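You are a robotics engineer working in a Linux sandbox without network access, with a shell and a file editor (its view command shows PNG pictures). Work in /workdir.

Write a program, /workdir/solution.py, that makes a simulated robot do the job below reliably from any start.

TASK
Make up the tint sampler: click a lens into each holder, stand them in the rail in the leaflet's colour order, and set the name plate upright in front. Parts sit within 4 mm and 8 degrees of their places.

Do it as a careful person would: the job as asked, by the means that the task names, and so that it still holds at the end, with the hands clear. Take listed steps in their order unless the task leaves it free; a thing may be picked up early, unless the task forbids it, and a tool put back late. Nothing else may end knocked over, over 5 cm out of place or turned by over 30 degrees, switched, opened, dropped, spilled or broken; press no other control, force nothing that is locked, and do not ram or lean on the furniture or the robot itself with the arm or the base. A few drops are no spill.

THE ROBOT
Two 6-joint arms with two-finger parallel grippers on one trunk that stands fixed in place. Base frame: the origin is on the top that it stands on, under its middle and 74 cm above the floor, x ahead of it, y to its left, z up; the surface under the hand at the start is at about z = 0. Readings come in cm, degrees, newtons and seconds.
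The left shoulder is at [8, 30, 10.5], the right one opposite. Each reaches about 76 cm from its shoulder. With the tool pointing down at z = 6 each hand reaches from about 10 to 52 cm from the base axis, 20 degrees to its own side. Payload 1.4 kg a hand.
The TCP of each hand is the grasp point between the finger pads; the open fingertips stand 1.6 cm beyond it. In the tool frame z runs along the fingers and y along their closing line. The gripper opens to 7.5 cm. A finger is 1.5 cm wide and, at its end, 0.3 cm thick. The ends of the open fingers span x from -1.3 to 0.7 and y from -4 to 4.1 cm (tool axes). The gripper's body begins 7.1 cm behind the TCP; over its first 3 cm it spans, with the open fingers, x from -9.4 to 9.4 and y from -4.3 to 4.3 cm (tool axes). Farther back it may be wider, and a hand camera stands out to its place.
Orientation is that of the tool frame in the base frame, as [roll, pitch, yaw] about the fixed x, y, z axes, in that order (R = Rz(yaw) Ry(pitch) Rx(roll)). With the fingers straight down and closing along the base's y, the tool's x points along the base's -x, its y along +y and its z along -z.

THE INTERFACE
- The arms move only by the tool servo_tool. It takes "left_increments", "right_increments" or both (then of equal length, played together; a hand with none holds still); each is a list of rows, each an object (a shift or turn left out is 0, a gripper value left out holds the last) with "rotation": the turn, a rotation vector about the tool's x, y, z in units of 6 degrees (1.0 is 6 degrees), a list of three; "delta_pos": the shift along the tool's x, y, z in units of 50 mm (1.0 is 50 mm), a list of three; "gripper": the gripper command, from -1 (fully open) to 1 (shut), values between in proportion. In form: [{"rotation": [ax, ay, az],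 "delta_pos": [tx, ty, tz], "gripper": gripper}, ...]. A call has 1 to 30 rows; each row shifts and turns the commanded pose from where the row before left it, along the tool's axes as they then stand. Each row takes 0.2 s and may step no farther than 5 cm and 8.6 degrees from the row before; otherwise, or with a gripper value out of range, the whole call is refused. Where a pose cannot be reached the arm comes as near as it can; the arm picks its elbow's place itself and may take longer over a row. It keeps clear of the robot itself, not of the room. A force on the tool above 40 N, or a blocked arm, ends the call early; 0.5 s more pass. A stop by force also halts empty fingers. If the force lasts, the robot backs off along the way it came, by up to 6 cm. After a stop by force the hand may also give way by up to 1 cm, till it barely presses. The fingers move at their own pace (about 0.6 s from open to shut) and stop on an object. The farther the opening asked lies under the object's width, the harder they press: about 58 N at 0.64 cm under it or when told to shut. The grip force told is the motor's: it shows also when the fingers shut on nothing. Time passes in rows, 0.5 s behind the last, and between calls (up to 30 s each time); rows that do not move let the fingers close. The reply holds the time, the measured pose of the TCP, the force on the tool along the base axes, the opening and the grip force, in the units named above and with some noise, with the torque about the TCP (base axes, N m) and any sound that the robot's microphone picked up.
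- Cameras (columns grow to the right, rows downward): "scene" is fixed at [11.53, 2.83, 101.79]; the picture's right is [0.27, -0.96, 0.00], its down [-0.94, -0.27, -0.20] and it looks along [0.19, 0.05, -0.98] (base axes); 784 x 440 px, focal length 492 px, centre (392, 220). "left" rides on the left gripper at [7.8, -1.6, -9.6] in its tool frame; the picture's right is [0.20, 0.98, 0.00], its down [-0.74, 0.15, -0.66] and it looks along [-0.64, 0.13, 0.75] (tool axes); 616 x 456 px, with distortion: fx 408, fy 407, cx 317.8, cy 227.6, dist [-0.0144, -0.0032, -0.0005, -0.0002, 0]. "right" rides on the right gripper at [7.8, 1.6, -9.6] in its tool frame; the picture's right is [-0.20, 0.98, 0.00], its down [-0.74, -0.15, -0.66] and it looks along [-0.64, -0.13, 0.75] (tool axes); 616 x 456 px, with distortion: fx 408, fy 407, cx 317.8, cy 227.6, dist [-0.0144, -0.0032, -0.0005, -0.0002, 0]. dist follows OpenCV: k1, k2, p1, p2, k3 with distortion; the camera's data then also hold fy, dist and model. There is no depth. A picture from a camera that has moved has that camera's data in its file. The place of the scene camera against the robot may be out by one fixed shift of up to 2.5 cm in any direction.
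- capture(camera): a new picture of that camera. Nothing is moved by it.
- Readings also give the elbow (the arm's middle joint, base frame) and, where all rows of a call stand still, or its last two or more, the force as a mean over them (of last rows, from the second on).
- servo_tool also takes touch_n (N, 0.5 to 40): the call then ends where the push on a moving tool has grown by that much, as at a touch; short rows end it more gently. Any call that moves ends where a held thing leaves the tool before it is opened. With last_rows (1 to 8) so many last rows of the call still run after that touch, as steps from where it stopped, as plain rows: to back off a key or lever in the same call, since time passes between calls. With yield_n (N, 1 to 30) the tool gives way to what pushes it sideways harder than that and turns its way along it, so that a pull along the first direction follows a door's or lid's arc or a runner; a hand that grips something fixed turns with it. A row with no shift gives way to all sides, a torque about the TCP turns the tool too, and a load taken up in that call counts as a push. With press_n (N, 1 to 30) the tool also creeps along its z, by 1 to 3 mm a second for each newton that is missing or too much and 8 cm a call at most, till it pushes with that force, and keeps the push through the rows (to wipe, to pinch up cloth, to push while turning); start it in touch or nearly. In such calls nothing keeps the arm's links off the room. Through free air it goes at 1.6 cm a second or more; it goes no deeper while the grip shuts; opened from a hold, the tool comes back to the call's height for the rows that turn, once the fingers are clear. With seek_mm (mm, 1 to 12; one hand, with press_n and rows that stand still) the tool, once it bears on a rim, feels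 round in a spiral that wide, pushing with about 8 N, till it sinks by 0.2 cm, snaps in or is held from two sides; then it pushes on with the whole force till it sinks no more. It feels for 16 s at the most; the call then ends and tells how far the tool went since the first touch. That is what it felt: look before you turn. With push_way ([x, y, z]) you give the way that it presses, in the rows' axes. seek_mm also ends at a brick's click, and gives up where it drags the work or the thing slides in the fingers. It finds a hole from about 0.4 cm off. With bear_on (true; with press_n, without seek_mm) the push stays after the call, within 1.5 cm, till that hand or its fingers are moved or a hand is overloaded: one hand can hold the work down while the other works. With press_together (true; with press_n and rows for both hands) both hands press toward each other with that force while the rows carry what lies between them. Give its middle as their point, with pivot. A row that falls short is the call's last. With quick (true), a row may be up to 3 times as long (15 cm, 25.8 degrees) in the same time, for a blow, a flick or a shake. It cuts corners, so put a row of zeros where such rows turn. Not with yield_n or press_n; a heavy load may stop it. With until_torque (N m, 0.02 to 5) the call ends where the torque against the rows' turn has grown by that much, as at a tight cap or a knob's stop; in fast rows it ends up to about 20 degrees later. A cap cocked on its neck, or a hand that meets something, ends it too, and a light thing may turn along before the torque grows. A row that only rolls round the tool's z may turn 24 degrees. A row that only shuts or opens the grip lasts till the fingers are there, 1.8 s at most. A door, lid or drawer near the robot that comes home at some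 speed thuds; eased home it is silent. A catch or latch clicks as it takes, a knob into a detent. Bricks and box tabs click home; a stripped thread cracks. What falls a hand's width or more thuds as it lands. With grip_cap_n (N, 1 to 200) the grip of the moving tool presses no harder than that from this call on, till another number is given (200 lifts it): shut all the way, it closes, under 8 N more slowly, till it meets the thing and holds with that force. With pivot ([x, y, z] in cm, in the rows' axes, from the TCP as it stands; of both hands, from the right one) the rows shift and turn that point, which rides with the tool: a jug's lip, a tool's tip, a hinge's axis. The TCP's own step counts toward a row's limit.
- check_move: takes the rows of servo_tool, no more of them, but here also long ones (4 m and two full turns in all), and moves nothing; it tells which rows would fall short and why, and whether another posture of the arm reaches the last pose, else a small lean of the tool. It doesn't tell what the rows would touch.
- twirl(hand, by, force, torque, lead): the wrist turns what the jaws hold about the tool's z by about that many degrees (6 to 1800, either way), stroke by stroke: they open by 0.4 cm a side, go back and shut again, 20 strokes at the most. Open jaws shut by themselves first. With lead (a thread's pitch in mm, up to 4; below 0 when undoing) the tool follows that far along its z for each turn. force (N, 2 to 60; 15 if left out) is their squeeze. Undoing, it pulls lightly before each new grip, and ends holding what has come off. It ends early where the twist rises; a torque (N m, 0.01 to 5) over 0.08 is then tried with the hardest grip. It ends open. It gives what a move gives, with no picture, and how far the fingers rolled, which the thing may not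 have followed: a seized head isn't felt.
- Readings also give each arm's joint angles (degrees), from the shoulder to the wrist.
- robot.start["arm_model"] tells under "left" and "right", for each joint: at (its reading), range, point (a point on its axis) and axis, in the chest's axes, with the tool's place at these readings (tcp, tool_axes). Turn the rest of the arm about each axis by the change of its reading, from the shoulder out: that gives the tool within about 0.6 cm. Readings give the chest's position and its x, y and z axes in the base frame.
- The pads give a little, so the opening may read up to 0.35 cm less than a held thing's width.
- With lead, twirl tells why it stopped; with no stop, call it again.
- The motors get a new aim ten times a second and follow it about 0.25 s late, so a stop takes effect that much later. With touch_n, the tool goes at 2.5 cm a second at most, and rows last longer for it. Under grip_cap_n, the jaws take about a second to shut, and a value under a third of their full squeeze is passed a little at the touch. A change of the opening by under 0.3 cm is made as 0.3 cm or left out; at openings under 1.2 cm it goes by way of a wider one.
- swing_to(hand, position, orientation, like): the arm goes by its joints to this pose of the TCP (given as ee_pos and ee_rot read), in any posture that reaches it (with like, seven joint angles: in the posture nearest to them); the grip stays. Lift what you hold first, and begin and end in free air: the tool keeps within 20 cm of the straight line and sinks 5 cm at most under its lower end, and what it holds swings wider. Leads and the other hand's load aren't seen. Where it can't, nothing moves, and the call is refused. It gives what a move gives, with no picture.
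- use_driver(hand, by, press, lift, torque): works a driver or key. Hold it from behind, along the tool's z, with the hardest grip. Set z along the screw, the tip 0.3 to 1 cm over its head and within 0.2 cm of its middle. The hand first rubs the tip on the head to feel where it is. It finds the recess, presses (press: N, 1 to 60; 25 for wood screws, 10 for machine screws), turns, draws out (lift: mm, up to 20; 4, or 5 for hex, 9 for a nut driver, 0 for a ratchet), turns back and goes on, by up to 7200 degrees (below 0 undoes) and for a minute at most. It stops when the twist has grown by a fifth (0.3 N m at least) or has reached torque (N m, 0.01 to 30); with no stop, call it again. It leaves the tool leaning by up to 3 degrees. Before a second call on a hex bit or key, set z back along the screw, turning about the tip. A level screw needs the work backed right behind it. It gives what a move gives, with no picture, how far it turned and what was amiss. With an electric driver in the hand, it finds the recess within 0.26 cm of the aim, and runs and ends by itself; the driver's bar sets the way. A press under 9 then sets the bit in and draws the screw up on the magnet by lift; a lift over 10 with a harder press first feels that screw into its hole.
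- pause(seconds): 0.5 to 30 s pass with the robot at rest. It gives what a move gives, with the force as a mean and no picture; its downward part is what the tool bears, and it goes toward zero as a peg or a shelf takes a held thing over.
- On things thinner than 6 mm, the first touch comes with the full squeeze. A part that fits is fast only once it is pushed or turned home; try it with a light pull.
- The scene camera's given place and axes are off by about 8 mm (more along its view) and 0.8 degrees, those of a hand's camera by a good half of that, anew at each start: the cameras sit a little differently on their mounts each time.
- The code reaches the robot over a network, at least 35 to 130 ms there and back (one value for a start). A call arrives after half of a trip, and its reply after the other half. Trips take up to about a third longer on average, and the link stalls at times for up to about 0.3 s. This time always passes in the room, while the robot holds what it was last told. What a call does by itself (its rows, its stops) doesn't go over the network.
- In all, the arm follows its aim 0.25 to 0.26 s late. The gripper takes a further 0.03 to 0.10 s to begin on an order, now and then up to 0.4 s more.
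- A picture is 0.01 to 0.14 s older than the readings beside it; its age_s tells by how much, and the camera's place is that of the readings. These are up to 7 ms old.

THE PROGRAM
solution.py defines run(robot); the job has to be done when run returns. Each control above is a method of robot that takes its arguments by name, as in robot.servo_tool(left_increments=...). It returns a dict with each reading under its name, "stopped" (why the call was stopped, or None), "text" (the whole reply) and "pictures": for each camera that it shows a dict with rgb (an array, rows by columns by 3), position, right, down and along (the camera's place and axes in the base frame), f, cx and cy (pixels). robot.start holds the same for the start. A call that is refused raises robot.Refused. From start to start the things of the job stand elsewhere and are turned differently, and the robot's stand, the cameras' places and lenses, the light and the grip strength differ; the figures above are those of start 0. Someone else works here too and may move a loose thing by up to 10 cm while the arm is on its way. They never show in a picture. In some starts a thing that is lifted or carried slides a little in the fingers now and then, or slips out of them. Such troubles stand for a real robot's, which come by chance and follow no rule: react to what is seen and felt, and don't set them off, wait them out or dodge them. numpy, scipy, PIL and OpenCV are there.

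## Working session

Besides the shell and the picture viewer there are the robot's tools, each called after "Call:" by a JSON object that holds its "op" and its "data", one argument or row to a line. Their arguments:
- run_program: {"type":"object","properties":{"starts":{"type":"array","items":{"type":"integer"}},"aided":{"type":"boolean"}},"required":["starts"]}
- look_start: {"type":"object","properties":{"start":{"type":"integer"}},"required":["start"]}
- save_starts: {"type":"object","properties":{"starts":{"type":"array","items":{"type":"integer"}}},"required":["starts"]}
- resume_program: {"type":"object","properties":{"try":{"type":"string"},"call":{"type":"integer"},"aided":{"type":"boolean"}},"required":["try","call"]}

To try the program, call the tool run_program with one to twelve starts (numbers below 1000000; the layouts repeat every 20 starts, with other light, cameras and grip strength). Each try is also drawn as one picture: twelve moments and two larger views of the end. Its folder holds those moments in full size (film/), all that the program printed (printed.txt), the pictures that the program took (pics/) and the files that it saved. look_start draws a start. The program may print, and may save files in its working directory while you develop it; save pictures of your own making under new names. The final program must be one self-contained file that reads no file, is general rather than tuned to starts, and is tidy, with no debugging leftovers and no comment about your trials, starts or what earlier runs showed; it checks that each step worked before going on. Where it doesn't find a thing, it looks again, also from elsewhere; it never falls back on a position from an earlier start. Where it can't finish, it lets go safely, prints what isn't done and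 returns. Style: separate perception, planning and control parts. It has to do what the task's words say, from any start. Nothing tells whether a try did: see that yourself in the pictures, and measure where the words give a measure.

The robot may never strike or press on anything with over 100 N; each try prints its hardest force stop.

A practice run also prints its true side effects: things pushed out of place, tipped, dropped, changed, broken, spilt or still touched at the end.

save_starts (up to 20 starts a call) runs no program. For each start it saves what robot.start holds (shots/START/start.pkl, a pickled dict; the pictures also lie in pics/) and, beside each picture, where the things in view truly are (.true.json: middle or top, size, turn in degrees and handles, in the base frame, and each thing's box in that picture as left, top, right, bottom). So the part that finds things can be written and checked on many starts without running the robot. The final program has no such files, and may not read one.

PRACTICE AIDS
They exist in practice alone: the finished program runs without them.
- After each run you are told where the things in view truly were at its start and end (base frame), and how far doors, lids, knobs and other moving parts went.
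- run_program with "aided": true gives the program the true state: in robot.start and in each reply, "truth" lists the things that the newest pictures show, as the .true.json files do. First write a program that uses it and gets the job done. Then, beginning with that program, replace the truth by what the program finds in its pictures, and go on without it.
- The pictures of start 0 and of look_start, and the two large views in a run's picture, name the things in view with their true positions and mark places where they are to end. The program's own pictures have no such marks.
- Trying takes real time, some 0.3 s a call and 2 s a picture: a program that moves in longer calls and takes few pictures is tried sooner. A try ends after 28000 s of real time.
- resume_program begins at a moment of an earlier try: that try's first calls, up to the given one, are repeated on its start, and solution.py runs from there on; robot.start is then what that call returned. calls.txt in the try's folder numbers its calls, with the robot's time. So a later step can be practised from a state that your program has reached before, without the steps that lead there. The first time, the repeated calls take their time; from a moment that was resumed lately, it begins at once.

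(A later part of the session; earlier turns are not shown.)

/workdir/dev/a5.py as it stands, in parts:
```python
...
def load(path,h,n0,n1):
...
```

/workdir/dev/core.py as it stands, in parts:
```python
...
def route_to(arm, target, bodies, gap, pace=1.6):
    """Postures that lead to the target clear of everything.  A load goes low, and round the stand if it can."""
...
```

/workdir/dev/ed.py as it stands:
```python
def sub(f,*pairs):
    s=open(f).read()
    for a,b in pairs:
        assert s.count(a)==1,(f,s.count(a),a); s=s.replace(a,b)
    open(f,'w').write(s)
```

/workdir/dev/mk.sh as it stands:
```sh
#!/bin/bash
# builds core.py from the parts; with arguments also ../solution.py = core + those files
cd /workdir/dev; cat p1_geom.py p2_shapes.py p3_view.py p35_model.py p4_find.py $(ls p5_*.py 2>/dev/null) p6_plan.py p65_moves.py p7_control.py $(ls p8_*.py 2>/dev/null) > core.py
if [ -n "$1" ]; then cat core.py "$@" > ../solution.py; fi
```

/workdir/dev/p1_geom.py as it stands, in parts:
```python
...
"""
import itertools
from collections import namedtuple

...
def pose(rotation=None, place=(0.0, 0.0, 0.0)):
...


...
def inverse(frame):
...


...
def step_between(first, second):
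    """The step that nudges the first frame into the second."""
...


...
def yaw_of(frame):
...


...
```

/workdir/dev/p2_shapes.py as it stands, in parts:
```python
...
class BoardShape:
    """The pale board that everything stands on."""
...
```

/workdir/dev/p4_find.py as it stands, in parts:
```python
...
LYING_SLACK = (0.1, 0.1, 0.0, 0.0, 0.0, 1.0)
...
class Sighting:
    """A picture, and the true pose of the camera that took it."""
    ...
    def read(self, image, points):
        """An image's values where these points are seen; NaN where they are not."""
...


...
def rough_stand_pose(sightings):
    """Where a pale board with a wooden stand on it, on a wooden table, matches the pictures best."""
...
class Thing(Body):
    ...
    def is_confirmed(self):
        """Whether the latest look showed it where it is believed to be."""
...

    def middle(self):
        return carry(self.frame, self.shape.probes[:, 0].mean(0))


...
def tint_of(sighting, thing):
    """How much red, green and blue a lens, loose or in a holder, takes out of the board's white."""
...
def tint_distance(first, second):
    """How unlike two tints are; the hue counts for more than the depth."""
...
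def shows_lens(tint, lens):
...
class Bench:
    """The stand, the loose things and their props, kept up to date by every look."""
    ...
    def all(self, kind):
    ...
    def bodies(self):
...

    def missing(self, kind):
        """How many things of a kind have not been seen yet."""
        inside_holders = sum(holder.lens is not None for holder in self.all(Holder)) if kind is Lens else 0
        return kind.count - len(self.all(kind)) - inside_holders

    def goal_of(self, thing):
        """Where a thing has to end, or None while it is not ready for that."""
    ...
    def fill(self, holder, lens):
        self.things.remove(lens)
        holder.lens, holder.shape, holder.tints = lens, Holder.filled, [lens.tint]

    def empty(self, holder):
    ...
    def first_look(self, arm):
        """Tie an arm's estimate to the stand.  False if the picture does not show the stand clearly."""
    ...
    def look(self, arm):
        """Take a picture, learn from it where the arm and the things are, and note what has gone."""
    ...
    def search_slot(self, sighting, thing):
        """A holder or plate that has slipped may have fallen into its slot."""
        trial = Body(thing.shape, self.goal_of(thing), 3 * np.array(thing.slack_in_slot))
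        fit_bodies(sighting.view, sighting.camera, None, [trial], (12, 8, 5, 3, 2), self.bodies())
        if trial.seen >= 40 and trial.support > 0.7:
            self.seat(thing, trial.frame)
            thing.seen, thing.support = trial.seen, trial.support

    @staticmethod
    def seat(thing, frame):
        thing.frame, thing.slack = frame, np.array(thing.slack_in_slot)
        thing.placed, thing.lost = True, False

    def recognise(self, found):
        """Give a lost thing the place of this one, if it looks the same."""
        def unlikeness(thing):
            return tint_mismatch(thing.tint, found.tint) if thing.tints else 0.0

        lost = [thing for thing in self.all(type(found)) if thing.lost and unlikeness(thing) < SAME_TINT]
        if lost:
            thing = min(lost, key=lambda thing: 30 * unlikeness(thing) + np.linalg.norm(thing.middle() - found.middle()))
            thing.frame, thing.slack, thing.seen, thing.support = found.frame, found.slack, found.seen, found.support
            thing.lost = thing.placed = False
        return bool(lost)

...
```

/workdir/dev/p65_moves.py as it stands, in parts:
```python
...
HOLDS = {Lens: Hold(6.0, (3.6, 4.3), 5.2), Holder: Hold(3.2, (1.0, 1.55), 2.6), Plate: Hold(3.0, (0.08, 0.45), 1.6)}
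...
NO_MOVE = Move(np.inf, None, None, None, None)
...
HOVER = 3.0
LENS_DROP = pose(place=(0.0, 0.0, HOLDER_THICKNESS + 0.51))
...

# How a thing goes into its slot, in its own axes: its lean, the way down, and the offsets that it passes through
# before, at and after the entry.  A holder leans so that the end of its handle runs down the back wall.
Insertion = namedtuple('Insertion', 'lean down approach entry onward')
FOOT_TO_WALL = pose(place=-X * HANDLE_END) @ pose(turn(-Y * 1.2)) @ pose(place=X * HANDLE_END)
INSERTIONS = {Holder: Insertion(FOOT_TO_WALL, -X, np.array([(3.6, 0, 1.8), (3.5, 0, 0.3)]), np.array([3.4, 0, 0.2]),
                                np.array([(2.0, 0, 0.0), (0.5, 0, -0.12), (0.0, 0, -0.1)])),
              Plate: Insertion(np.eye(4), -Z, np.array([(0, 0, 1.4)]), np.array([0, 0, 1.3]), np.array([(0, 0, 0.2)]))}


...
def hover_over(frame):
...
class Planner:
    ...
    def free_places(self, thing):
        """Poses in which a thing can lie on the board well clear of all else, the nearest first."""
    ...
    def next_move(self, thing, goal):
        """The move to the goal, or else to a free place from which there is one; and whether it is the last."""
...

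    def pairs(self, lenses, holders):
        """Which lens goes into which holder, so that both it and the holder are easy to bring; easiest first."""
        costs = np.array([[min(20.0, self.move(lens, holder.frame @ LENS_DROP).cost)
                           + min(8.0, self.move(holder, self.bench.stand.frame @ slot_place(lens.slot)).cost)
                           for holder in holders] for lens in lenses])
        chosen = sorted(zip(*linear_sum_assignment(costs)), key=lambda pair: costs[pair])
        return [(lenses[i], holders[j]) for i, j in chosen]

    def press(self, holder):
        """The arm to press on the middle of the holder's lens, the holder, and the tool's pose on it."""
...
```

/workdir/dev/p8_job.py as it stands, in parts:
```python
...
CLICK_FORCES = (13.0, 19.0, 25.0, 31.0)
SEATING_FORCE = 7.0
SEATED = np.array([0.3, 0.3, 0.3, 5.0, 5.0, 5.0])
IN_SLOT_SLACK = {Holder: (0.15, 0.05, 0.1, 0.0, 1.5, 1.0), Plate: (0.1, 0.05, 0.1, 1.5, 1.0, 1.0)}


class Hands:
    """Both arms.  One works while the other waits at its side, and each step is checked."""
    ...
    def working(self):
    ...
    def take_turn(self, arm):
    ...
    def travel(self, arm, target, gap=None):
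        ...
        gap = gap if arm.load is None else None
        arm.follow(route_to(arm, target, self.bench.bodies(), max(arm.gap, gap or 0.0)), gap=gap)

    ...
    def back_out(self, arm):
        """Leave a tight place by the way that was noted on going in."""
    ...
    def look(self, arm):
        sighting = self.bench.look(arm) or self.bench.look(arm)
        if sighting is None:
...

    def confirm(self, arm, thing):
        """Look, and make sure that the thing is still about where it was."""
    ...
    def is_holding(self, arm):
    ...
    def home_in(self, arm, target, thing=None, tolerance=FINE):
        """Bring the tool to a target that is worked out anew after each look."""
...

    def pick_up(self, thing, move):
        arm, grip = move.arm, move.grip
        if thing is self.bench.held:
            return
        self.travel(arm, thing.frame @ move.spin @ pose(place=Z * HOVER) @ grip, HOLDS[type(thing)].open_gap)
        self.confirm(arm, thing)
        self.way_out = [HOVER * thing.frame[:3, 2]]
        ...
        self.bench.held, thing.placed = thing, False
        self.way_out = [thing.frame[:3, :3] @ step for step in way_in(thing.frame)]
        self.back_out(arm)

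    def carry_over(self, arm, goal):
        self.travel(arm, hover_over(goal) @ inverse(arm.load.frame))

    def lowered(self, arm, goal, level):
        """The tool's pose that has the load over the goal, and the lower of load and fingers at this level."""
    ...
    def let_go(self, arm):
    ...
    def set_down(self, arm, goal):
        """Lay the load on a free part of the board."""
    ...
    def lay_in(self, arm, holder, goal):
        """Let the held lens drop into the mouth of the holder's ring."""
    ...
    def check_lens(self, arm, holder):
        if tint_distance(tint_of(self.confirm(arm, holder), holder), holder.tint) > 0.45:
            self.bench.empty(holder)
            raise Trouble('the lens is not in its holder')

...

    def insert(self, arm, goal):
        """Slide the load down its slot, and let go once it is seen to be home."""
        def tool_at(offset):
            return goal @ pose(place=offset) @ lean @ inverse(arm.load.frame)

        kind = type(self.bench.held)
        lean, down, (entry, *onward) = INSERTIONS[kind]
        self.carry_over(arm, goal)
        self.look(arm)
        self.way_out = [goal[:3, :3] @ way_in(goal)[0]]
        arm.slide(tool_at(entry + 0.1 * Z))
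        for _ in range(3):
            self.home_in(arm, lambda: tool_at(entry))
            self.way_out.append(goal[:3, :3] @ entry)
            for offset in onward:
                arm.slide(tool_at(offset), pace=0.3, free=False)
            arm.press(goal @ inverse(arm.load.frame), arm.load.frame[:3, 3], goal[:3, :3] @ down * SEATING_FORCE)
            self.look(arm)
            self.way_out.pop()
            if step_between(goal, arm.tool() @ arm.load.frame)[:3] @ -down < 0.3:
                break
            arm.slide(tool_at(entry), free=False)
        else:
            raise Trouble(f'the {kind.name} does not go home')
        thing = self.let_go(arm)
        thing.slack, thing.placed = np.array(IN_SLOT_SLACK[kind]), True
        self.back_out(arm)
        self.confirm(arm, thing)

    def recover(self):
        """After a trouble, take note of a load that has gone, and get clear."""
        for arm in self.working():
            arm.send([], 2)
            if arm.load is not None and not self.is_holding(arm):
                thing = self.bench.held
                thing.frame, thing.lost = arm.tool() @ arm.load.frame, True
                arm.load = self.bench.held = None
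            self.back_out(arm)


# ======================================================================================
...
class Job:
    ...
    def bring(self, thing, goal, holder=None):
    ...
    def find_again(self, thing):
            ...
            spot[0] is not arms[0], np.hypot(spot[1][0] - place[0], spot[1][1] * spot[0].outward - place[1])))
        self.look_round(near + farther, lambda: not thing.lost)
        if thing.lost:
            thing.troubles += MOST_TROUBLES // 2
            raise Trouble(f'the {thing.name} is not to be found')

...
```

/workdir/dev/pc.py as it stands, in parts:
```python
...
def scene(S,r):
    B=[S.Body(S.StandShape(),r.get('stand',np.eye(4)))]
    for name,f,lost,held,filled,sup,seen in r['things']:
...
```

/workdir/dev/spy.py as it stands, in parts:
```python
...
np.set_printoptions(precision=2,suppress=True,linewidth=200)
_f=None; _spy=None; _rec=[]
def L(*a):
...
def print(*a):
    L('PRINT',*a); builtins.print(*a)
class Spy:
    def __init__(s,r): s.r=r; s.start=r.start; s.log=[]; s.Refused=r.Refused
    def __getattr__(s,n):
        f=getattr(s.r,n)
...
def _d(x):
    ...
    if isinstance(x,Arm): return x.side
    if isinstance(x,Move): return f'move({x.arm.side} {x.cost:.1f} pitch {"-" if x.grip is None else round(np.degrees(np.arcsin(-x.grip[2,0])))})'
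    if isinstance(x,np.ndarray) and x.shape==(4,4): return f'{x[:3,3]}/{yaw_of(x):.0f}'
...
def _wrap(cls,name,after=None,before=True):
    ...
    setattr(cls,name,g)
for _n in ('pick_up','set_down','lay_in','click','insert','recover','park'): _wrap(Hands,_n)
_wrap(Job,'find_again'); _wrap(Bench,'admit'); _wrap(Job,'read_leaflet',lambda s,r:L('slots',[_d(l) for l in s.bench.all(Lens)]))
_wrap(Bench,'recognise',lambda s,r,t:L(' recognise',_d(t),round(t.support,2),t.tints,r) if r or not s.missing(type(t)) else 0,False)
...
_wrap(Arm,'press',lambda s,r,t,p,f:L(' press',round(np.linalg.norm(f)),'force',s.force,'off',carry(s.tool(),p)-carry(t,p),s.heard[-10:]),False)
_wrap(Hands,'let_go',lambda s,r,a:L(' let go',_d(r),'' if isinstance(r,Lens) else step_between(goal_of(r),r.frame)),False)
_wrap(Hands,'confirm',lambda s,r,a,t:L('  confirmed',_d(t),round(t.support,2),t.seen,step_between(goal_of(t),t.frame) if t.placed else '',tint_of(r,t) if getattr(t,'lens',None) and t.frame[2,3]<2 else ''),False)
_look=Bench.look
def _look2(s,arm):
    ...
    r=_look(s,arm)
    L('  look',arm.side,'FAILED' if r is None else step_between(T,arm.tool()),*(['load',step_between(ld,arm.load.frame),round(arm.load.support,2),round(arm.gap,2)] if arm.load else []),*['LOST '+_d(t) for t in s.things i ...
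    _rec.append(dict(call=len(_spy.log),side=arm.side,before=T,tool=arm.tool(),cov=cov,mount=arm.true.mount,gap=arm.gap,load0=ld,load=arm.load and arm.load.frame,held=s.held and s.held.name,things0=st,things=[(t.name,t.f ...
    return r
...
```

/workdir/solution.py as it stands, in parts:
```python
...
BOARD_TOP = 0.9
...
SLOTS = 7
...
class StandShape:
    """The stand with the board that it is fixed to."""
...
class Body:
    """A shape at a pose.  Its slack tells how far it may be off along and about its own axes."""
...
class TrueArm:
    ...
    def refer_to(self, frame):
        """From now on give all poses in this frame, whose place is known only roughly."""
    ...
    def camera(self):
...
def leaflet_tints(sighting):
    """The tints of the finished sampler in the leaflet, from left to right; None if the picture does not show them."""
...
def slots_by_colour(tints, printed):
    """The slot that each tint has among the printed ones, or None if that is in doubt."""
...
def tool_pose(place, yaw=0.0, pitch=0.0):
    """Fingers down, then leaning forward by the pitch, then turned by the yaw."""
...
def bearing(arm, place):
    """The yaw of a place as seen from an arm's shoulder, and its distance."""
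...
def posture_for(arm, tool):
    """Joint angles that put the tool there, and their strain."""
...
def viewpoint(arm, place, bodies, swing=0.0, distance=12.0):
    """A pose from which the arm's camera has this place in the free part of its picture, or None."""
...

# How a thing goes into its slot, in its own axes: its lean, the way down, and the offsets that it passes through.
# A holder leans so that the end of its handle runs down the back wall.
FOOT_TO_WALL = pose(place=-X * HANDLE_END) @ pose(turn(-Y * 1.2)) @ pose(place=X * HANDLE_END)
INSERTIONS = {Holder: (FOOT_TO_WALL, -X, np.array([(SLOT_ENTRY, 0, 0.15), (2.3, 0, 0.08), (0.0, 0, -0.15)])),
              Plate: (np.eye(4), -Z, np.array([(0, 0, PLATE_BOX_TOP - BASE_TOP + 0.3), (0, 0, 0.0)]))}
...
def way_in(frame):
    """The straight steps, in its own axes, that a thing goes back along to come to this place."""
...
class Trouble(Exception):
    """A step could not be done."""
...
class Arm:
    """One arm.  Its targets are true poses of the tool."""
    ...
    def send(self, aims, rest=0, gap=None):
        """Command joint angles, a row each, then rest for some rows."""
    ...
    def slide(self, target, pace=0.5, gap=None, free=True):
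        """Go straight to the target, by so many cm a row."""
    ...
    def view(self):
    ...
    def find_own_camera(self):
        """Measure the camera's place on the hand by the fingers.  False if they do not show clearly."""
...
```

```bash
cd /workdir/dev; cat > e2.py <<'E'
from ed import sub
s=open('p8_job.py').read()
a=s.index('    def insert(self, arm, goal):')
s=s[:a]+'''    def insert(self, arm, goal):
        """Slide the load down its slot, and let go once it is felt to be home."""
        def tool_at(offset):
            return self.bench.stand.frame @ in_stand @ pose(place=offset) @ way.lean @ inverse(arm.load.frame)

        way, in_stand = INSERTIONS[type(self.bench.held)], inverse(self.bench.stand.frame) @ goal
        self.carry_over(arm, goal)
        self.look(arm)
        for offset in way.approach:
            self.way_out = [goal[:3, 2] * (HOVER - offset[2])]
            arm.slide(tool_at(offset))
        self.home_in(arm, lambda: tool_at(way.entry))
        entry = arm.tool()
        for offset in way.onward:
            lag = np.linalg.norm((arm.tool() - entry if offset is way.onward[0] else arm.tool() - target)[:3, 3])
        raise NotImplementedError
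'''
E
python3 - <<'E'
s=open('/workdir/dev/p8_job.py').read()
a=s.index('    def insert(self, arm, goal):')
s=s[:a]+'''    def insert(self, arm, goal):
        """Slide the load down its slot, and let go once it is felt to be home."""
        def tool_at(offset):
            return self.bench.stand.frame @ in_stand @ pose(place=offset) @ way.lean @ inverse(arm.load.frame)

        way, in_stand = INSERTIONS[type(self.bench.held)], inverse(self.bench.stand.frame) @ goal
        self.carry_over(arm, goal)
        self.look(arm)
        for offset in way.approach:
            arm.slide(tool_at(offset))
            self.way_out = [(HOVER - offset[2]) * goal[:3, 2]]
        self.home_in(arm, lambda: tool_at(way.entry))
        arm.slide(tool_at(way.inside), pace=0.3, free=False)
        if np.linalg.norm((arm.tool() - tool_at(way.inside))[:3, 3]) < BLOCKED:
            arm.slide(tool_at(way.bottom), pace=0.3, free=False)
            if self.push(arm, self.bench.stand.frame @ in_stand) < CAUGHT:
                return self.leave_in_slot(arm)
        arm.slide(tool_at(way.entry), pace=0.3, free=False)
        raise Trouble(f'the {self.bench.held.name} does not go into its slot')

    def push(self, arm, goal):
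        """Push the load down its slot, and tell how far it stays short of the bottom."""
        down = goal[:3, :3] @ INSERTIONS[type(self.bench.held)].down
        for force in SEATING_FORCES:
            short = arm.press(goal @ inverse(arm.load.frame), arm.load.frame[:3, 3], force * down)
            if short < SEATED[0]:
                break
        return short

    def leave_in_slot(self, arm):
        thing = self.let_go(arm)
        goal = self.bench.goal_of(thing)
        self.bench.seat(thing, goal)
        self.way_out = [HOVER * goal[:3, 2]]
        self.back_out(arm)
        self.look_at_slot(arm, thing)

    def look_at_slot(self, arm, thing):
        self.look(arm)
        if not self.bench.is_home(thing) or not thing.is_confirmed():
            raise Trouble(f'the {thing.name} is not seen to be home')

    def push_home(self, thing, move):
        """Take hold of a thing that stands in its slot, and push it down."""
        self.take_hold(thing, move)
        self.push(move.arm, move.goal)
        self.leave_in_slot(move.arm)

    def is_caught(self, arm):
        """Whether the load is so far down its slot that pulling it back could drag the stand along."""
        goal = self.bench.goal_of(self.bench.held)
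        return goal is not None and np.linalg.norm((arm.tool() @ arm.load.frame - goal)[:3, 3]) < CAUGHT

    def recover(self):
        """After a trouble, take note of a load that has gone, and get clear."""
        for arm, _ in itertools.product(self.working(), range(2)):
            with contextlib.suppress(Trouble):
                arm.send([], 2)
                if arm.load is not None and not self.is_holding(arm):
                    thing = self.bench.held
                    thing.frame, thing.lost = arm.tool() @ arm.load.frame, True
                    arm.load = self.bench.held = None
                elif arm.load is not None and self.is_caught(arm):
                    self.leave_in_slot(arm)
                self.back_out(arm)


# ======================================================================================
# The job
# ======================================================================================

MOST_TROUBLES = 8
ROUNDS = 3

# Places to look at on an arm's own side: x, y outward, and how far the hand is swung outward.
SURVEY = ((-14.5, 9, -15), (-14.5, 22, 15), (-14.5, 33, 30), (-1.5, 31, 0), (-14.5, 0, 0))
WIDER_SURVEY = ((-17, 28, -30), (-17, 17, 40), (-17, 6, 30), (-14, 37, -40), (-1.5, 31, -35), (-9, 14, 0),
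                (-9, 25, -40), (-1.5, 36, 35), (-17, -4, -20), (-17, 22, -50))
# Poses of the tool for reading the leaflet and for inspecting the rail: x, y outward, yaw outward and pitch.
READING = ((-6, 3, -10, 58), (-8, 9, -5, 35), (-6, 3, -10, 45), (-8, 3, 15, 40), (-8, 9, -40, 40))
INSPECTING = ((-7, 14, -5, 35), (-7, 4, -15, 35))


class Job:
    def __init__(self, robot):
        self.arms = [Arm(robot, 'right'), Arm(robot, 'left')]
        self.bench = Bench()
        self.planner = Planner(self.arms, self.bench)
        self.hands = Hands(self.arms, self.bench)

    def carry_out(self):
        for arm in self.arms:
            self.get_bearings(arm)
            self.look_round([(arm, spot) for spot in SURVEY], lambda: False)
        for _ in range(ROUNDS):
            self.look_round(itertools.product(self.working_first(), WIDER_SURVEY),
                            lambda: not any(map(self.bench.missing, (Lens, Holder, Plate))))
            for step, thing in iter(self.next_step, None):
                thing.troubles += not self.attempt(step, thing)
            self.attempt(self.inspect)
            if not self.left_undone():
                return

    def attempt(self, step, *arguments):
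        try:
            step(*arguments)
            return True
        except Trouble as trouble:
            print(f'Trouble: {trouble}.')
            self.hands.recover()
            return False

    def working_first(self):
        return sorted(self.arms, key=lambda arm: arm.parked)

    def get_bearings(self, arm):
        """Find the arm's camera on its hand, then the stand, first roughly and then exactly."""
        self.hands.take_turn(arm)
        has_camera, sightings = arm.find_own_camera(), []
        for x, y, yaw in ((27.0, 27.0, 0.0), (25.0, 14.0, -15.0)):
            arm.slide(tool_pose((x, y * arm.outward, 13.0), yaw * arm.outward), pace=2.0, gap=0.0)
            has_camera = has_camera or arm.find_own_camera()
            sightings.append(Sighting(arm.view(), arm.true.camera()))
        arm.true.refer_to(rough_stand_pose(sightings))
        for y, swing in ((17, 0), (17, 25), (17, -25), (10, 0), (24, 0), (12, 30), (22, -30)):
            tool = viewpoint(arm, np.array([-8.0, y * arm.outward, 1.0]), self.bench.bodies(), swing)
            if tool is not None and self.attempt(self.hands.travel, arm, tool):
                if has_camera and self.bench.first_look(arm):
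                    return
        raise Trouble(f'the {arm.side} camera does not find the stand')

    def look_round(self, spots, is_done):
        for arm, (x, y, swing) in spots:
            if is_done():
                break
            place = np.array([x, y * arm.outward, BOARD_TOP])
            tool = viewpoint(arm, place, self.bench.bodies(), swing * arm.outward)
            if tool is not None and self.attempt(self.hands.travel, arm, tool, 0.0):
                self.bench.look(arm)

    def face_forward(self, poses):
        """Bring each arm in turn to those of the poses that it can reach."""
        for arm, (x, y, yaw, pitch) in itertools.product(self.working_first(), poses):
            tool = tool_pose((x, y * arm.outward, 13.0), yaw * arm.outward, pitch)
            if posture_for(arm, tool)[1] < np.inf and self.attempt(self.hands.travel, arm, tool, 0.0):
                yield arm

    def read_leaflet(self, _):
        """Give each lens that is known its slot."""
        lenses = self.bench.all(Lens) + [holder.lens for holder in self.bench.all(Holder) if holder.lens]
        for arm in self.face_forward(READING):
            printed = leaflet_tints(Sighting(arm.view(), arm.true.camera()))
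            slots = None if printed is None else slots_by_colour([lens.tint for lens in lenses], printed)
            if slots is not None:
                for lens, slot in zip(lenses, slots):
                    lens.slot = slot
                return
        raise Trouble('the colour order cannot be read from the leaflet')

    def inspect(self):
        for arm in self.face_forward(INSPECTING):
            self.bench.look(arm)

    def next_step(self):
        """The next step and the thing that it is for, in the order of the task; None if there is no more."""
        bench, held = self.bench, self.bench.held
        things = [thing for thing in bench.things if thing.troubles < MOST_TROUBLES]
        if held is not None and held not in things:
            return (self.put_aside, held) if held.troubles < 2 * MOST_TROUBLES else None
        lenses = [thing for thing in things if isinstance(thing, Lens)]
        holders = [thing for thing in things if isinstance(thing, Holder)]
        empty = [holder for holder in holders if holder.lens is None and not holder.lost]
        if isinstance(held, Lens) and empty:
            return self.fill_step(lenses, empty)
        if isinstance(held, (Holder, Plate)):
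            return self.place, held
        for step, waiting in ((self.find_again, [thing for thing in things if thing.lost]),
                              (self.put_aside, [held] * (held is not None)),
                              (self.read_leaflet, [lens for lens in lenses if lens.slot is None]),
                              (self.click, [holder for holder in holders if holder.lens and not holder.clicked])):
            if waiting:
                return step, waiting[0]
        if lenses and empty:
            return self.fill_step(lenses, empty)
        for kind in (Holder, Plate):
            waiting = [thing for thing in things if isinstance(thing, kind)
                       and bench.goal_of(thing) is not None and not bench.is_home(thing)]
            if waiting:
                return self.place, min(waiting, key=lambda thing: self.planner.move(thing, bench.goal_of(thing)).cost)
        return None

    def fill_step(self, lenses, holders):
        lens, holder = self.planner.next_pair([lens for lens in lenses if lens.slot is not None], holders)
        return lambda lens: self.fill(holder, lens), lens

    def fill(self, holder, lens):
        move = self.fetch(lens, holder.frame @ LENS_DROP)
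        if move is not None:
            self.hands.lay_in(move.arm, holder, move.goal)

    def click(self, holder):
        self.hands.click(*self.planner.press(holder))

    def place(self, thing):
        goal = self.bench.goal_of(thing)
        if thing.placed:
            return self.hands.push_home(thing, self.planner.direct_move(thing, goal))
        move = self.fetch(thing, goal)
        if move is not None:
            self.hands.insert(move.arm, move.goal)

    def fetch(self, thing, goal):
        """Pick a thing up for the move to its goal; where there is none, lay it down in a handier place instead."""
        move, is_last = self.planner.next_move(thing, goal)
        self.hands.pick_up(thing, move)
        if is_last:
            return move
        thing.troubles += 1
        self.hands.set_down(move.arm, move.goal)
        return None

    def put_aside(self, thing):
        move = self.planner.move_aside(thing)
        self.hands.set_down(move.arm, move.goal)

    def find_again(self, thing):
        """Look round where the thing was last, then over all the board."""
        place = thing.middle()
        arms = sorted(self.arms, key=lambda arm: bearing(arm, place)[1] + 15 * arm.parked)
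        near = [(arms[0], (place[0], place[1] * arms[0].outward, swing)) for swing in (0, 40, -40)]
        farther = sorted(itertools.product(arms, SURVEY + WIDER_SURVEY), key=lambda spot: (
            spot[0] is not arms[0], np.hypot(spot[1][0] - place[0], spot[1][1] * spot[0].outward - place[1])))
        self.look_round(near + farther, lambda: not thing.lost or thing not in self.bench.things)
        if thing.lost and thing in self.bench.things:
            thing.troubles += MOST_TROUBLES // 2
            raise Trouble(f'the {thing.name} is not to be found')

    def leave(self):
        """Put down what is still held, and take the hands away."""
        if self.bench.held is not None:
            self.attempt(self.put_aside, self.bench.held)
        for arm in self.hands.working():
            self.attempt(self.hands.park, arm)

    def left_undone(self):
        holders, is_home = self.bench.all(Holder), self.bench.is_home
        counts = (('lenses are not clicked in', SLOTS - sum(holder.clicked for holder in holders)),
                  ('holders are not in the rail', SLOTS - sum(map(is_home, holders))),
                  ('name plate is not in its place', 1 - sum(map(is_home, self.bench.all(Plate)))))
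        return [f'{count} {what}' for what, count in counts if count]


def run(robot):
    job = Job(robot)
    job.attempt(job.carry_out)
    job.leave()
    undone = job.left_undone()
    print('Not done: ' + '; '.join(undone) + '.' if undone else 'The tint sampler is made up.')
'''
open('/workdir/dev/p8_job.py','w').write(s)
from ed import sub
sub('p8_job.py',
('''SEATING_FORCE = 7.0
SEATED = np.array([0.3, 0.3, 0.3, 5.0, 5.0, 5.0])
IN_SLOT_SLACK = {Holder: (0.15, 0.05, 0.1, 0.0, 1.5, 1.0), Plate: (0.1, 0.05, 0.1, 1.5, 1.0, 1.0)}
''','''SEATING_FORCES = (7.0, 10.0)
BLOCKED = 0.55
CAUGHT = 0.8
'''),
("self.bench.look(arm) or self.bench.look(arm)","self.bench.look(arm)"),
('''    def pick_up(self, thing, move):
        arm, grip = move.arm, move.grip
        if thing is self.bench.held:
            return
        self.travel(arm, thing.frame @ move.spin @ pose(place=Z * HOVER) @ grip, HOLDS[type(thing)].open_gap)
''','''    def take_hold(self, thing, move):
        arm, grip = move.arm, move.grip
        self.travel(arm, hover_over(thing.frame @ move.spin) @ grip, HOLDS[type(thing)].open_gap)
'''),
('''        self.way_out = [thing.frame[:3, :3] @ step for step in way_in(thing.frame)]
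        self.back_out(arm)
''','''
    def pick_up(self, thing, move):
        if thing is not self.bench.held:
            self.take_hold(thing, move)
            self.back_out(move.arm)
'''),
('''        if tint_distance(tint_of(self.confirm(arm, holder), holder), holder.tint) > 0.45:
''','''        if not shows_lens(tint_of(self.confirm(arm, holder), holder), holder.lens):
'''),
('''        self.back_out(arm)
        self.look_at_slot(arm, thing)

    def look_at_slot(self, arm, thing):
        self.look(arm)
''','''        self.back_out(arm)
        self.look(arm)
'''),
)
sub('p1_geom.py',("import itertools\n","import contextlib\nimport itertools\n"))
sub('p65_moves.py',
('''# How a thing goes into its slot, in its own axes: its lean, the way down, and the offsets that it passes through
# before, at and after the entry.  A holder leans so that the end of its handle runs down the back wall.
Insertion = namedtuple('Insertion', 'lean down approach entry onward')
''','''# How a thing goes into its slot, in its own axes: its lean, the way down, and the offsets that it passes through.
# A holder leans so that the end of its handle runs down the back wall.
Insertion = namedtuple('Insertion', 'lean down approach entry inside bottom')
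'''),
('''INSERTIONS = {Holder: Insertion(FOOT_TO_WALL, -X, np.array([(3.6, 0, 1.8), (3.5, 0, 0.3)]), np.array([3.4, 0, 0.2]),
                                np.array([(2.0, 0, 0.0), (0.5, 0, -0.12), (0.0, 0, -0.1)])),
              Plate: Insertion(np.eye(4), -Z, np.array([(0, 0, 1.4)]), np.array([0, 0, 1.3]), np.array([(0, 0, 0.2)]))}
''','''INSERTIONS = {
    Holder: Insertion(FOOT_TO_WALL, -X, [(3.6, 0, 1.8), (3.5, 0, 0.3)], (3.4, 0, 0.2), (1.9, 0, 0.0), (0.0, 0, -0.12)),
    Plate: Insertion(np.eye(4), -Z, [(0, 0, 1.4)], (0, 0, 1.3), (0, 0, 0.3), (0, 0, 0.0))}
'''),
('''    def pairs(self, lenses, holders):
        """Which lens goes into which holder, so that both it and the holder are easy to bring; easiest first."""
''','''    def direct_move(self, thing, goal):
        move = self.move(thing, goal)
        if move is NO_MOVE:
            raise Trouble(f'no arm can reach the {thing.name}')
        return move

    def move_aside(self, thing):
        for frame in self.free_places(thing):
            move = self.move(thing, frame)
            if move is not NO_MOVE:
                return move
        raise Trouble(f'there is no free place for the {thing.name}')

    def next_pair(self, lenses, holders):
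        """The held or else the easiest lens and its holder, when all are paired so that they are easy to bring."""
'''),
('''        chosen = sorted(zip(*linear_sum_assignment(costs)), key=lambda pair: costs[pair])
        return [(lenses[i], holders[j]) for i, j in chosen]
''','''        costs -= 100 * np.array([[lens is self.bench.held] for lens in lenses])
        i, j = min(zip(*linear_sum_assignment(costs)), key=lambda pair: costs[pair])
        return lenses[i], holders[j]
'''))
sub('p4_find.py',('''        self.things.remove(lens)
''','''        self.things.remove(lens)
        lens.lost = False
'''))
sub('p8_job.py',('''        self.look_round(near + farther, lambda: not thing.lost or thing not in self.bench.things)
        if thing.lost and thing in self.bench.things:
''','''        self.look_round(near + farther, lambda: not thing.lost)
        if thing.lost:
'''))
sub('spy.py',
("L('PRINT',*a); builtins.print(*a)","L('PRINT',*a)\n    global _np\n    _np+=1\n    if _np<7 or not a[0].startswith('Trouble'): builtins.print(f'[{len(_spy.log)}]',*a)"),
("_f=None;","_np=0; _f=None; _job=None;"),
("for _n in ('pick_up',","_wrap(Job,'carry_out'); _wrap(Job,'inspect',lambda s,r:[L(' final',_d(t),t.placed and step_between(s.bench.goal_of(t),t.frame),t.lost) for t in s.bench.things]+[L(' stand',_d(s.bench.stand.frame))])\n_wrap(Bench,'seat2') if 0 else 0\n_wrap(Hands,'push',lambda s,r,a,g:L(' short',round(r,2)),False)\nfor _n in ('push_home','pick_up',"),
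("'' if isinstance(r,Lens) else step_between(goal_of(r),r.frame)","'' if s.bench.goal_of(r) is None else step_between(s.bench.goal_of(r),r.frame)"),
("step_between(goal_of(t),t.frame) if t.placed else ''","step_between(s.bench.goal_of(t),t.frame) if t.placed else ''"),
("lambda s,r:L('slots',","lambda s,r,_:L('slots',"),
("if isinstance(x,Move): return f'move","if isinstance(x,Move) and x.arm: return f'move"),
("*['LOST '+_d(t) for t in s.things if t.lost])","'stand',s.stand.frame[:2,3],round(yaw_of(s.stand.frame),2),round(s.stand.support,2),s.stand.seen,*['LOST '+_d(t) for t in s.things if t.lost])\n    for t in s.things:\n        if r is not None and t.placed and t.seen>=15: L('     placed',_d(t),step_between(s.goal_of(t),t.frame),round(t.support,2),t.seen)"),
("_rec.append(dict(call=","_rec.append(dict(stand=s.stand.frame,ok=r is not None,call="),
("_wrap(Bench,'seat2') if 0 else 0\n",""),
)
sub('pc.py',("B=[S.Body(S.StandShape(),r.get('stand',np.eye(4)))]","B=[S.Body(S.BoardShape(),np.eye(4)),S.Body(S.StandShape(),r.get('stand',np.eye(4)))]"))
E
rm e2.py; ./mk.sh spy.py; cd ..; python3 -c "import solution"; grep -n "way_in\|slot_goal\|PLATE_GOAL\|SLOT_ENTRY\|fit_stand\|goal_of(\|is_home(" solution.py | grep -v "bench\.\|self\." 
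```

```text
1121:    def goal_of(self, thing):
1128:    def is_home(self, thing):
2311:        if r is not None and t.placed and t.seen>=15: L('     placed',_d(t),step_between(s.goal_of(t),t.frame),round(t.support,2),t.seen)
```

```bash
cd /workdir/dev; python3 - <<'E'
from ed import sub
sub('p8_job.py',
('''        thing = self.let_go(arm)
        goal = self.bench.goal_of(thing)
        self.bench.seat(thing, goal)
        self.way_out = [HOVER * goal[:3, 2]]
        self.back_out(arm)
        self.look(arm)
        if not self.bench.is_home(thing) or not thing.is_confirmed():
''','''        """Let go and draw back.  The thing counts as lost until it is seen in its slot."""
        thing = self.let_go(arm)
        thing.lost = True
        self.way_out = [HOVER * self.bench.goal_of(thing)[:3, 2]]
        self.back_out(arm)
        self.look(arm)
        if not self.bench.is_home(thing):
'''),
("route_to(arm, target, self.bench.bodies(), max(","route_to(arm, target, self.bench.obstacles(), max("),
("viewpoint(arm, place, self.bench.bodies(), swing * arm.outward)","viewpoint(arm, place, self.bench.obstacles(), swing * arm.outward)"),
('''        raise Trouble('the colour order cannot''','''        for lens in lenses:
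            lens.troubles += MOST_TROUBLES // 2 * (lens.slot is None)
        raise Trouble('the colour order cannot'''),
('''        self.look_round(near + farther, lambda: not thing.lost)
''','''        self.look_round(near, lambda: not thing.lost)
        if thing.lost and self.bench.goal_of(thing) is not None:
            self.inspect()
        self.look_round(farther, lambda: not thing.lost)
'''),
('''"""Look round where the thing was last, then over all the board."""''','''"""Look round where the thing was last, then at the stand, then over all the board."""'''))
sub('p4_find.py',
('''    def missing(self, kind):''','''    def obstacles(self):
        """All that the arms keep clear of.  A lost thing may be standing in its slot."""
        goals = [(thing, self.goal_of(thing)) for thing in self.things if thing.lost]
        return self.bodies() + [Body(thing.shape, goal) for thing, goal in goals if goal is not None]

    def missing(self, kind):'''),
('''            self.seat(thing, trial.frame)
            thing.seen, thing.support = trial.seen, trial.support

    @staticmethod
    def seat(thing, frame):
        thing.frame, thing.slack = frame, np.array(thing.slack_in_slot)
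        thing.placed, thing.lost = True, False
''','''            thing.found_as(trial, thing.slack_in_slot)
            thing.placed = True
'''),
('''            thing.frame, thing.slack, thing.seen, thing.support = found.frame, found.slack, found.seen, found.support
            thing.lost = thing.placed = False
''','''            thing.found_as(found, LYING_SLACK)
'''),
('''    def middle(self):''','''    def found_as(self, body, slack):
        self.frame, self.seen, self.support = body.frame, body.seen, body.support
        self.slack = np.array(slack)
        self.lost = self.placed = False

    def middle(self):'''),
('"""A holder or plate that has slipped may have fallen into its slot."""','"""Take in a holder or plate if it stands in its slot."""'))
sub('spy.py',("_wrap(Job,'find_again');","_wrap(Bench,'search_slot',lambda s,r,g,t:L('  slot search',_d(t),t.lost,step_between(s.goal_of(t),t.frame),round(t.support,2),t.seen),False)\n_wrap(Job,'find_again');"))
E
./mk.sh spy.py; cd ..; python3 -c "import solution"
```

```text
(no output)
```

Call:
{"op": "run_program", "data": {
  "starts": [122,123,125,126],
  "aided": true
}}

```text
start 122: the program ran to its end; ended at 958 s after 636 calls; force stops 0; side effects: none; picture: runs/016_start122/film.png
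truly, at the start (base frame, cm): black lens holder middle [28.7, 22.1, 1.3], turned -87.0 degrees; black lens holder middle [28.7, 5.3, 1.3], turned -88.0 degrees; black lens holder middle [28.7, -3.0, 1.3], turned -90.0 degrees; black lens holder middle [28.7, -11.3, 1.3], turned -93.0 degrees; black lens holder middle [28.7, -20.0, 1.3], turned -86.0 degrees; black lens holder middle [28.7, -28.1, 1.3], turned -92.0 degrees; cream name plate middle [28.5, -37.5, 2.6], turned 0.0 degrees; yellow lens middle [46.0, 31.5, 2.3], turned -90.0 degrees; orange lens middle [46.0, -30.0, 2.3], turned -90.0 degrees; pink lens middle [38.5, 24.0, 2.3], turned -90.0 degrees; purple lens middle [38.5, -37.5, 2.3], turned -90.0 degrees; blue lens middle [46.0, 24.0, 2.3], turned -90.0 degrees; green lens middle [38.5, -30.0, 2.3], turned -90.0 degrees; grey lens middle [38.5, 31.5, 2.3], turned -90.0 degrees; oak sample stand middle [43.5, -3.0, 3.5], turned -90.0 degrees; lens sample board middle [36.0, -3.0, 1.1], turned -90.0 degrees
truly, at the end (base frame, cm): black lens holder middle [46.5, 14.4, 7.4], turned -90.0 degrees; black lens holder middle [46.4, 2.8, 7.4], turned -90.0 degrees; black lens holder middle [46.4, -20.4, 7.4], turned -90.0 degrees; black lens holder middle [46.4, -8.8, 7.4], turned -90.0 degrees; black lens holder middle [46.4, 8.6, 7.4], turned -90.0 degrees; black lens holder middle [46.4, -3.0, 7.4], turned -90.0 degrees; black lens holder middle [46.4, -14.6, 7.4], turned -90.0 degrees; cream name plate middle [39.4, -3.0, 4.2], turned 90.0 degrees; yellow lens middle [48.2, 14.4, 9.5], turned -104.0 degrees; orange lens middle [48.2, 8.6, 9.5], turned -59.0 degrees; pink lens middle [48.1, 2.8, 9.5], turned -103.0 degrees; purple lens middle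 [48.1, -3.0, 9.5], turned -67.0 degrees; blue lens middle [48.1, -8.8, 9.5], turned -125.0 degrees; green lens middle [48.1, -14.6, 9.5], turned -86.0 degrees; grey lens middle [48.1, -20.4, 9.5], turned -130.0 degrees; brown divider middle [36.5, -45.2, -18.7], turned 0.0 degrees
[334] Trouble: the holder does not go into its slot.
[439] Trouble: the holder does not go into its slot.
[636] The tint sampler is made up.

start 123: the program ran to its end; ended at 2088 s after 1361 calls; force stops 2, the hardest at 45 N; side effects: none; picture: runs/016_start123/film.png
truly, at the start (base frame, cm): black lens holder middle [23.7, 27.1, 1.3], turned -87.0 degrees; black lens holder middle [23.7, 19.0, 1.3], turned -94.0 degrees; black lens holder middle [23.7, 10.3, 1.3], turned -88.0 degrees; black lens holder middle [23.7, 2.0, 1.3], turned -90.0 degrees; black lens holder middle [23.7, -6.3, 1.3], turned -93.0 degrees; black lens holder middle [23.7, -23.1, 1.3], turned -92.0 degrees; cream name plate middle [23.5, -32.5, 2.6], turned 0.0 degrees; yellow lens middle [41.0, 36.5, 2.3], turned -90.0 degrees; orange lens middle [41.0, -25.0, 2.3], turned -90.0 degrees; pink lens middle [33.5, 29.0, 2.3], turned -90.0 degrees; purple lens middle [33.5, -32.5, 2.3], turned -90.0 degrees; blue lens middle [41.0, 29.0, 2.3], turned -90.0 degrees; green lens middle [33.5, -25.0, 2.3], turned -90.0 degrees; grey lens middle [33.5, 36.5, 2.3], turned -90.0 degrees; tint sampler leaflet middle [58.6, 11.5, 13.3], turned -93.0 degrees; oak sample stand middle [38.5, 2.0, 3.5], turned -90.0 degrees
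truly, at the end (base frame, cm): black lens holder middle [21.3, 26.1, 1.3], turned -88.0 degrees; black lens holder middle [44.7, 19.5, 7.4], turned -94.0 degrees; black lens holder middle [43.8, 7.9, 7.4], turned -94.0 degrees; black lens holder middle [42.0, -15.2, 7.4], turned -94.0 degrees; black lens holder middle [44.3, 13.7, 7.4], turned -94.0 degrees; black lens holder middle [43.4, 2.1, 7.4], turned -95.0 degrees; black lens holder middle [23.9, -23.1, 1.3], turned -92.0 degrees; cream name plate middle [24.9, -26.0, 2.6], turned 0.0 degrees; yellow lens middle [46.5, 19.4, 9.5], turned -122.0 degrees; orange lens middle [46.0, 13.6, 9.5], turned -60.0 degrees; pink lens middle [45.6, 7.8, 9.5], turned -128.0 degrees; purple lens middle [45.1, 2.0, 9.5], turned -65.0 degrees; blue lens middle [23.9, 26.2, 1.6], turned -96.0 degrees; green lens middle [26.6, -23.2, 1.6], turned -83.0 degrees; grey lens middle [43.7, -15.4, 9.5], turned -155.0 degrees; lens sample board middle [31.1, 2.0, 1.1], turned -90.0 degrees
[129] Trouble: the left arm does not come to rest in its place.
[171] Trouble: the lens has not clicked.
[184] Trouble: the lens has not clicked.
[196] Trouble: the lens has not clicked.
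[208] Trouble: the lens has not clicked.
[220] Trouble: the lens has not clicked.
[1361] Not done: 2 holders are not in the rail; 1 name plate is not in its place.

start 125: the program ran to its end; ended at 1431 s after 993 calls; force stops 0; side effects: none; picture: runs/016_start125/film.png
truly, at the start (base frame, cm): black lens holder middle [23.7, 12.1, 1.3], turned -87.0 degrees; black lens holder middle [23.7, 4.0, 1.3], turned -94.0 degrees; black lens holder middle [25.2, -4.3, 1.3], turned 91.0 degrees; black lens holder middle [23.9, -13.0, 1.3], turned 86.0 degrees; black lens holder middle [23.7, -21.3, 1.3], turned -93.0 degrees; black lens holder middle [23.7, -30.0, 1.3], turned -86.0 degrees; black lens holder middle [23.7, -38.1, 1.3], turned -92.0 degrees; cream name plate middle [23.5, -47.5, 2.6], turned 0.0 degrees; yellow lens middle [41.0, 21.5, 2.3], turned -90.0 degrees; orange lens middle [41.0, -40.0, 2.3], turned -90.0 degrees; purple lens middle [33.5, -47.5, 2.3], turned -90.0 degrees; blue lens middle [41.0, 14.0, 2.3], turned -90.0 degrees; green lens middle [33.5, -40.0, 2.3], turned -90.0 degrees; oak sample stand middle [38.5, -13.0, 3.5], turned -90.0 degrees; lens sample board middle [31.0, -13.0, 1.1], turned -90.0 degrees; tint sampler leaflet middle [60.2, -8.1, 13.3], turned -90.0 degrees
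truly, at the end (base frame, cm): black lens holder middle [41.1, 4.4, 7.4], turned -90.0 degrees; black lens holder middle [41.0, -7.2, 7.4], turned -90.0 degrees; black lens holder middle [40.8, -30.5, 7.5], turned -91.0 degrees; black lens holder middle [40.9, -18.8, 7.4], turned -90.0 degrees; black lens holder middle [41.0, -1.4, 7.4], turned -90.0 degrees; black lens holder middle [40.9, -13.0, 7.4], turned -90.0 degrees; black lens holder middle [40.9, -24.6, 7.4], turned -90.0 degrees; cream name plate middle [33.9, -13.0, 4.2], turned 90.0 degrees; yellow lens middle [42.8, 4.4, 9.5], turned -115.0 degrees; orange lens middle [42.7, -1.4, 9.5], turned -60.0 degrees; pink lens middle [42.7, -7.2, 9.5], turned -104.0 degrees; purple lens middle [42.7, -13.0, 9.5], turned -72.0 degrees; blue lens middle [42.6, -18.9, 9.5], turned 56.0 degrees; green lens middle [42.6, -24.7, 9.5], turned -91.0 degrees; grey lens middle [42.5, -30.6, 9.5], turned 48.0 degrees; lens sample board middle [30.9, -13.0, 1.1], turned -90.0 degrees
[338] Trouble: the holder does not go into its slot.
[463] Trouble: the right arm does not come to rest in its place.
[627] Trouble: the holder does not go into its slot.
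[769] Trouble: the holder does not go into its slot.
[785] Trouble: the holder does not go into its slot.
[808] Trouble: the holder does not go into its slot.
[993] The tint sampler is made up.

start 126: the program ran to its end; ended at 603 s after 362 calls; force stops 0; side effects: tint pink is still touched; picture: runs/016_start126/film.png
truly, at the start (base frame, cm): black lens holder middle [23.7, 27.1, 1.3], turned -87.0 degrees; black lens holder middle [23.7, 19.0, 1.3], turned -94.0 degrees; black lens holder middle [23.7, 10.3, 1.3], turned -88.0 degrees; black lens holder middle [23.7, 2.0, 1.3], turned -90.0 degrees; black lens holder middle [23.7, -6.3, 1.3], turned -93.0 degrees; black lens holder middle [25.2, -24.7, 1.3], turned -117.0 degrees; cream name plate middle [23.5, -32.5, 2.6], turned 0.0 degrees; yellow lens middle [41.0, 36.5, 2.3], turned -90.0 degrees; orange lens middle [41.0, -25.0, 2.3], turned -90.0 degrees; pink lens middle [33.5, 29.0, 2.3], turned -90.0 degrees; purple lens middle [33.5, -32.5, 2.3], turned -90.0 degrees; blue lens middle [41.0, 29.0, 2.3], turned -90.0 degrees; green lens middle [33.5, -25.0, 2.3], turned -90.0 degrees; grey lens middle [33.5, 36.5, 2.3], turned -90.0 degrees; oak sample stand middle [38.5, 2.0, 3.5], turned -90.0 degrees; tint sampler leaflet middle [58.0, 6.5, 13.3], turned -90.0 degrees
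truly, at the end (base frame, cm): black lens holder middle [23.9, 27.0, 1.3], turned -87.0 degrees; black lens holder middle [23.8, 19.0, 1.3], turned -94.0 degrees; black lens holder middle [23.8, 10.3, 1.3], turned -88.0 degrees; black lens holder middle [23.7, 2.0, 1.3], turned -90.0 degrees; black lens holder middle [23.8, -6.3, 1.3], turned -93.0 degrees; black lens holder middle [25.3, -24.7, 1.3], turned -117.0 degrees; cream name plate middle [23.5, -32.5, 2.6], turned 0.0 degrees; orange lens middle [26.4, -6.4, 1.6], turned -49.0 degrees; pink lens middle [30.8, 38.5, 11.1], turned -70.0 degrees; purple lens middle [27.6, -25.9, 1.6], turned -75.0 degrees; blue lens middle [26.4, 10.4, 1.6], turned -134.0 degrees; grey lens middle [26.4, 2.0, 1.6], turned -158.0 degrees; lens sample board middle [31.0, 2.0, 1.1], turned -90.0 degrees; oak sample stand middle [38.9, 1.8, 3.5], turned -91.0 degrees; tint sampler leaflet middle [58.0, 6.5, 13.3], turned -90.0 degrees
[47] Trouble: the left arm has no clear way to [-19.2  17.   12.9].
[300] Trouble: the left arm does not come to rest in its place.
[302] Trouble: no arm can bring the lens to its place.
[304] Trouble: no arm can bring the lens to its place.
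[306] Trouble: no arm can bring the lens to its place.
[308] Trouble: no arm can bring the lens to its place.
[362] Not done: 1 lenses are not clicked in; 7 holders are not in the rail; 1 name plate is not in its place.
```

```bash
cd /workdir/runs; for s in 122 123 125 126; do echo == $s; grep -h "PRINT\|REPLY None\|cpu" 016_start$s/log.txt | grep -v "REPLY None snap" | cut -c1-150 | awk '{k=$0; sub(/^\[[0-9]+\] /,"",k); if(k==p){c++} else {if(c)print "   (x" c " more)"; c=0; print} p=k} END{if(c)print "   (x" c " more)"}'; grep "REPLY" 016_start$s/log.txt | grep -v "None snap" | cut -c1-200; done
```

```text
== 122
[334] PRINT Trouble: the holder does not go into its slot.
   (x1 more)
[636] PRINT The tint sampler is made up.
[636] cpu 83
== 123
[129] PRINT Trouble: the left arm does not come to rest in its place.
[171] PRINT Trouble: the lens has not clicked.
   (x5 more)
[431] PRINT Trouble: the left arm stopped: stopped in row 4 (left hand): the arm was blocked; the commanded pose is now the measured one.
[448] PRINT Trouble: the holder does not go into its slot.
[466] PRINT Trouble: the holder is not where it was.
[559] PRINT Trouble: the holder is not seen to be home.
[564] PRINT Trouble: the holder is not where it was.
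[637] PRINT Trouble: the left arm does not come to rest in its place.
[646] PRINT Trouble: the holder is not where it was.
   (x1 more)
[730] PRINT Trouble: the left camera does not show what was expected.
[749] PRINT Trouble: the holder is not where it was.
   (x1 more)
[897] PRINT Trouble: the holder does not go into its slot.
[939] PRINT Trouble: the holder is not where it was.
   (x4 more)
[1059] PRINT Trouble: the left arm stopped: stopped in row 3 (left hand): the force on the tool passed its limit at 42 N (the readings are from after 
[1064] PRINT Trouble: the left camera does not show what was expected.
[1069] PRINT Trouble: the holder is not where it was.
[1091] PRINT Trouble: the right camera does not show what was expected.
[1098] PRINT Trouble: the holder is not where it was.
[1109] PRINT Trouble: the left arm stopped: stopped in row 3 (left hand): the force on the tool passed its limit at 45 N (the readings are from after 
[1123] PRINT Trouble: the right camera does not show what was expected.
[1128] PRINT Trouble: the name plate is not where it was.
   (x4 more)
[1228] PRINT Trouble: the right camera does not show what was expected.
   (x1 more)
[1252] PRINT Trouble: the holder is not where it was.
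[1272] PRINT Trouble: the left camera does not show what was expected.
[1276] PRINT Trouble: the holder is not where it was.
[1361] PRINT Not done: 2 holders are not in the rail; 1 name plate is not in its place.
[1361] cpu 232
[431] REPLY stopped in row 4 (left hand): the arm was blocked; the commanded pose is now the measured one None
[1059] REPLY stopped in row 3 (left hand): the force on the tool passed its limit at 42 N (the readings are from after the stop); the commanded pose is now the measured one None
[1109] REPLY stopped in row 3 (left hand): the force on the tool passed its limit at 45 N (the readings are from after the stop); the commanded pose is now the measured one None
== 125
[338] PRINT Trouble: the holder does not go into its slot.
[463] PRINT Trouble: the right arm does not come to rest in its place.
[627] PRINT Trouble: the holder does not go into its slot.
   (x7 more)
[898] PRINT Trouble: the holder is not seen to be home.
[949] PRINT Trouble: the name plate does not go into its slot.
[993] PRINT The tint sampler is made up.
[993] cpu 108
== 126
[47] PRINT Trouble: the left arm has no clear way to [-19.2  17.   12.9].
[300] PRINT Trouble: the left arm does not come to rest in its place.
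[302] PRINT Trouble: no arm can bring the lens to its place.
   (x6 more)
[316] PRINT Trouble: there is no free place for the lens.
   (x8 more)
[362] PRINT Not done: 1 lenses are not clicked in; 7 holders are not in the rail; 1 name plate is not in its place.
[362] cpu 75
```

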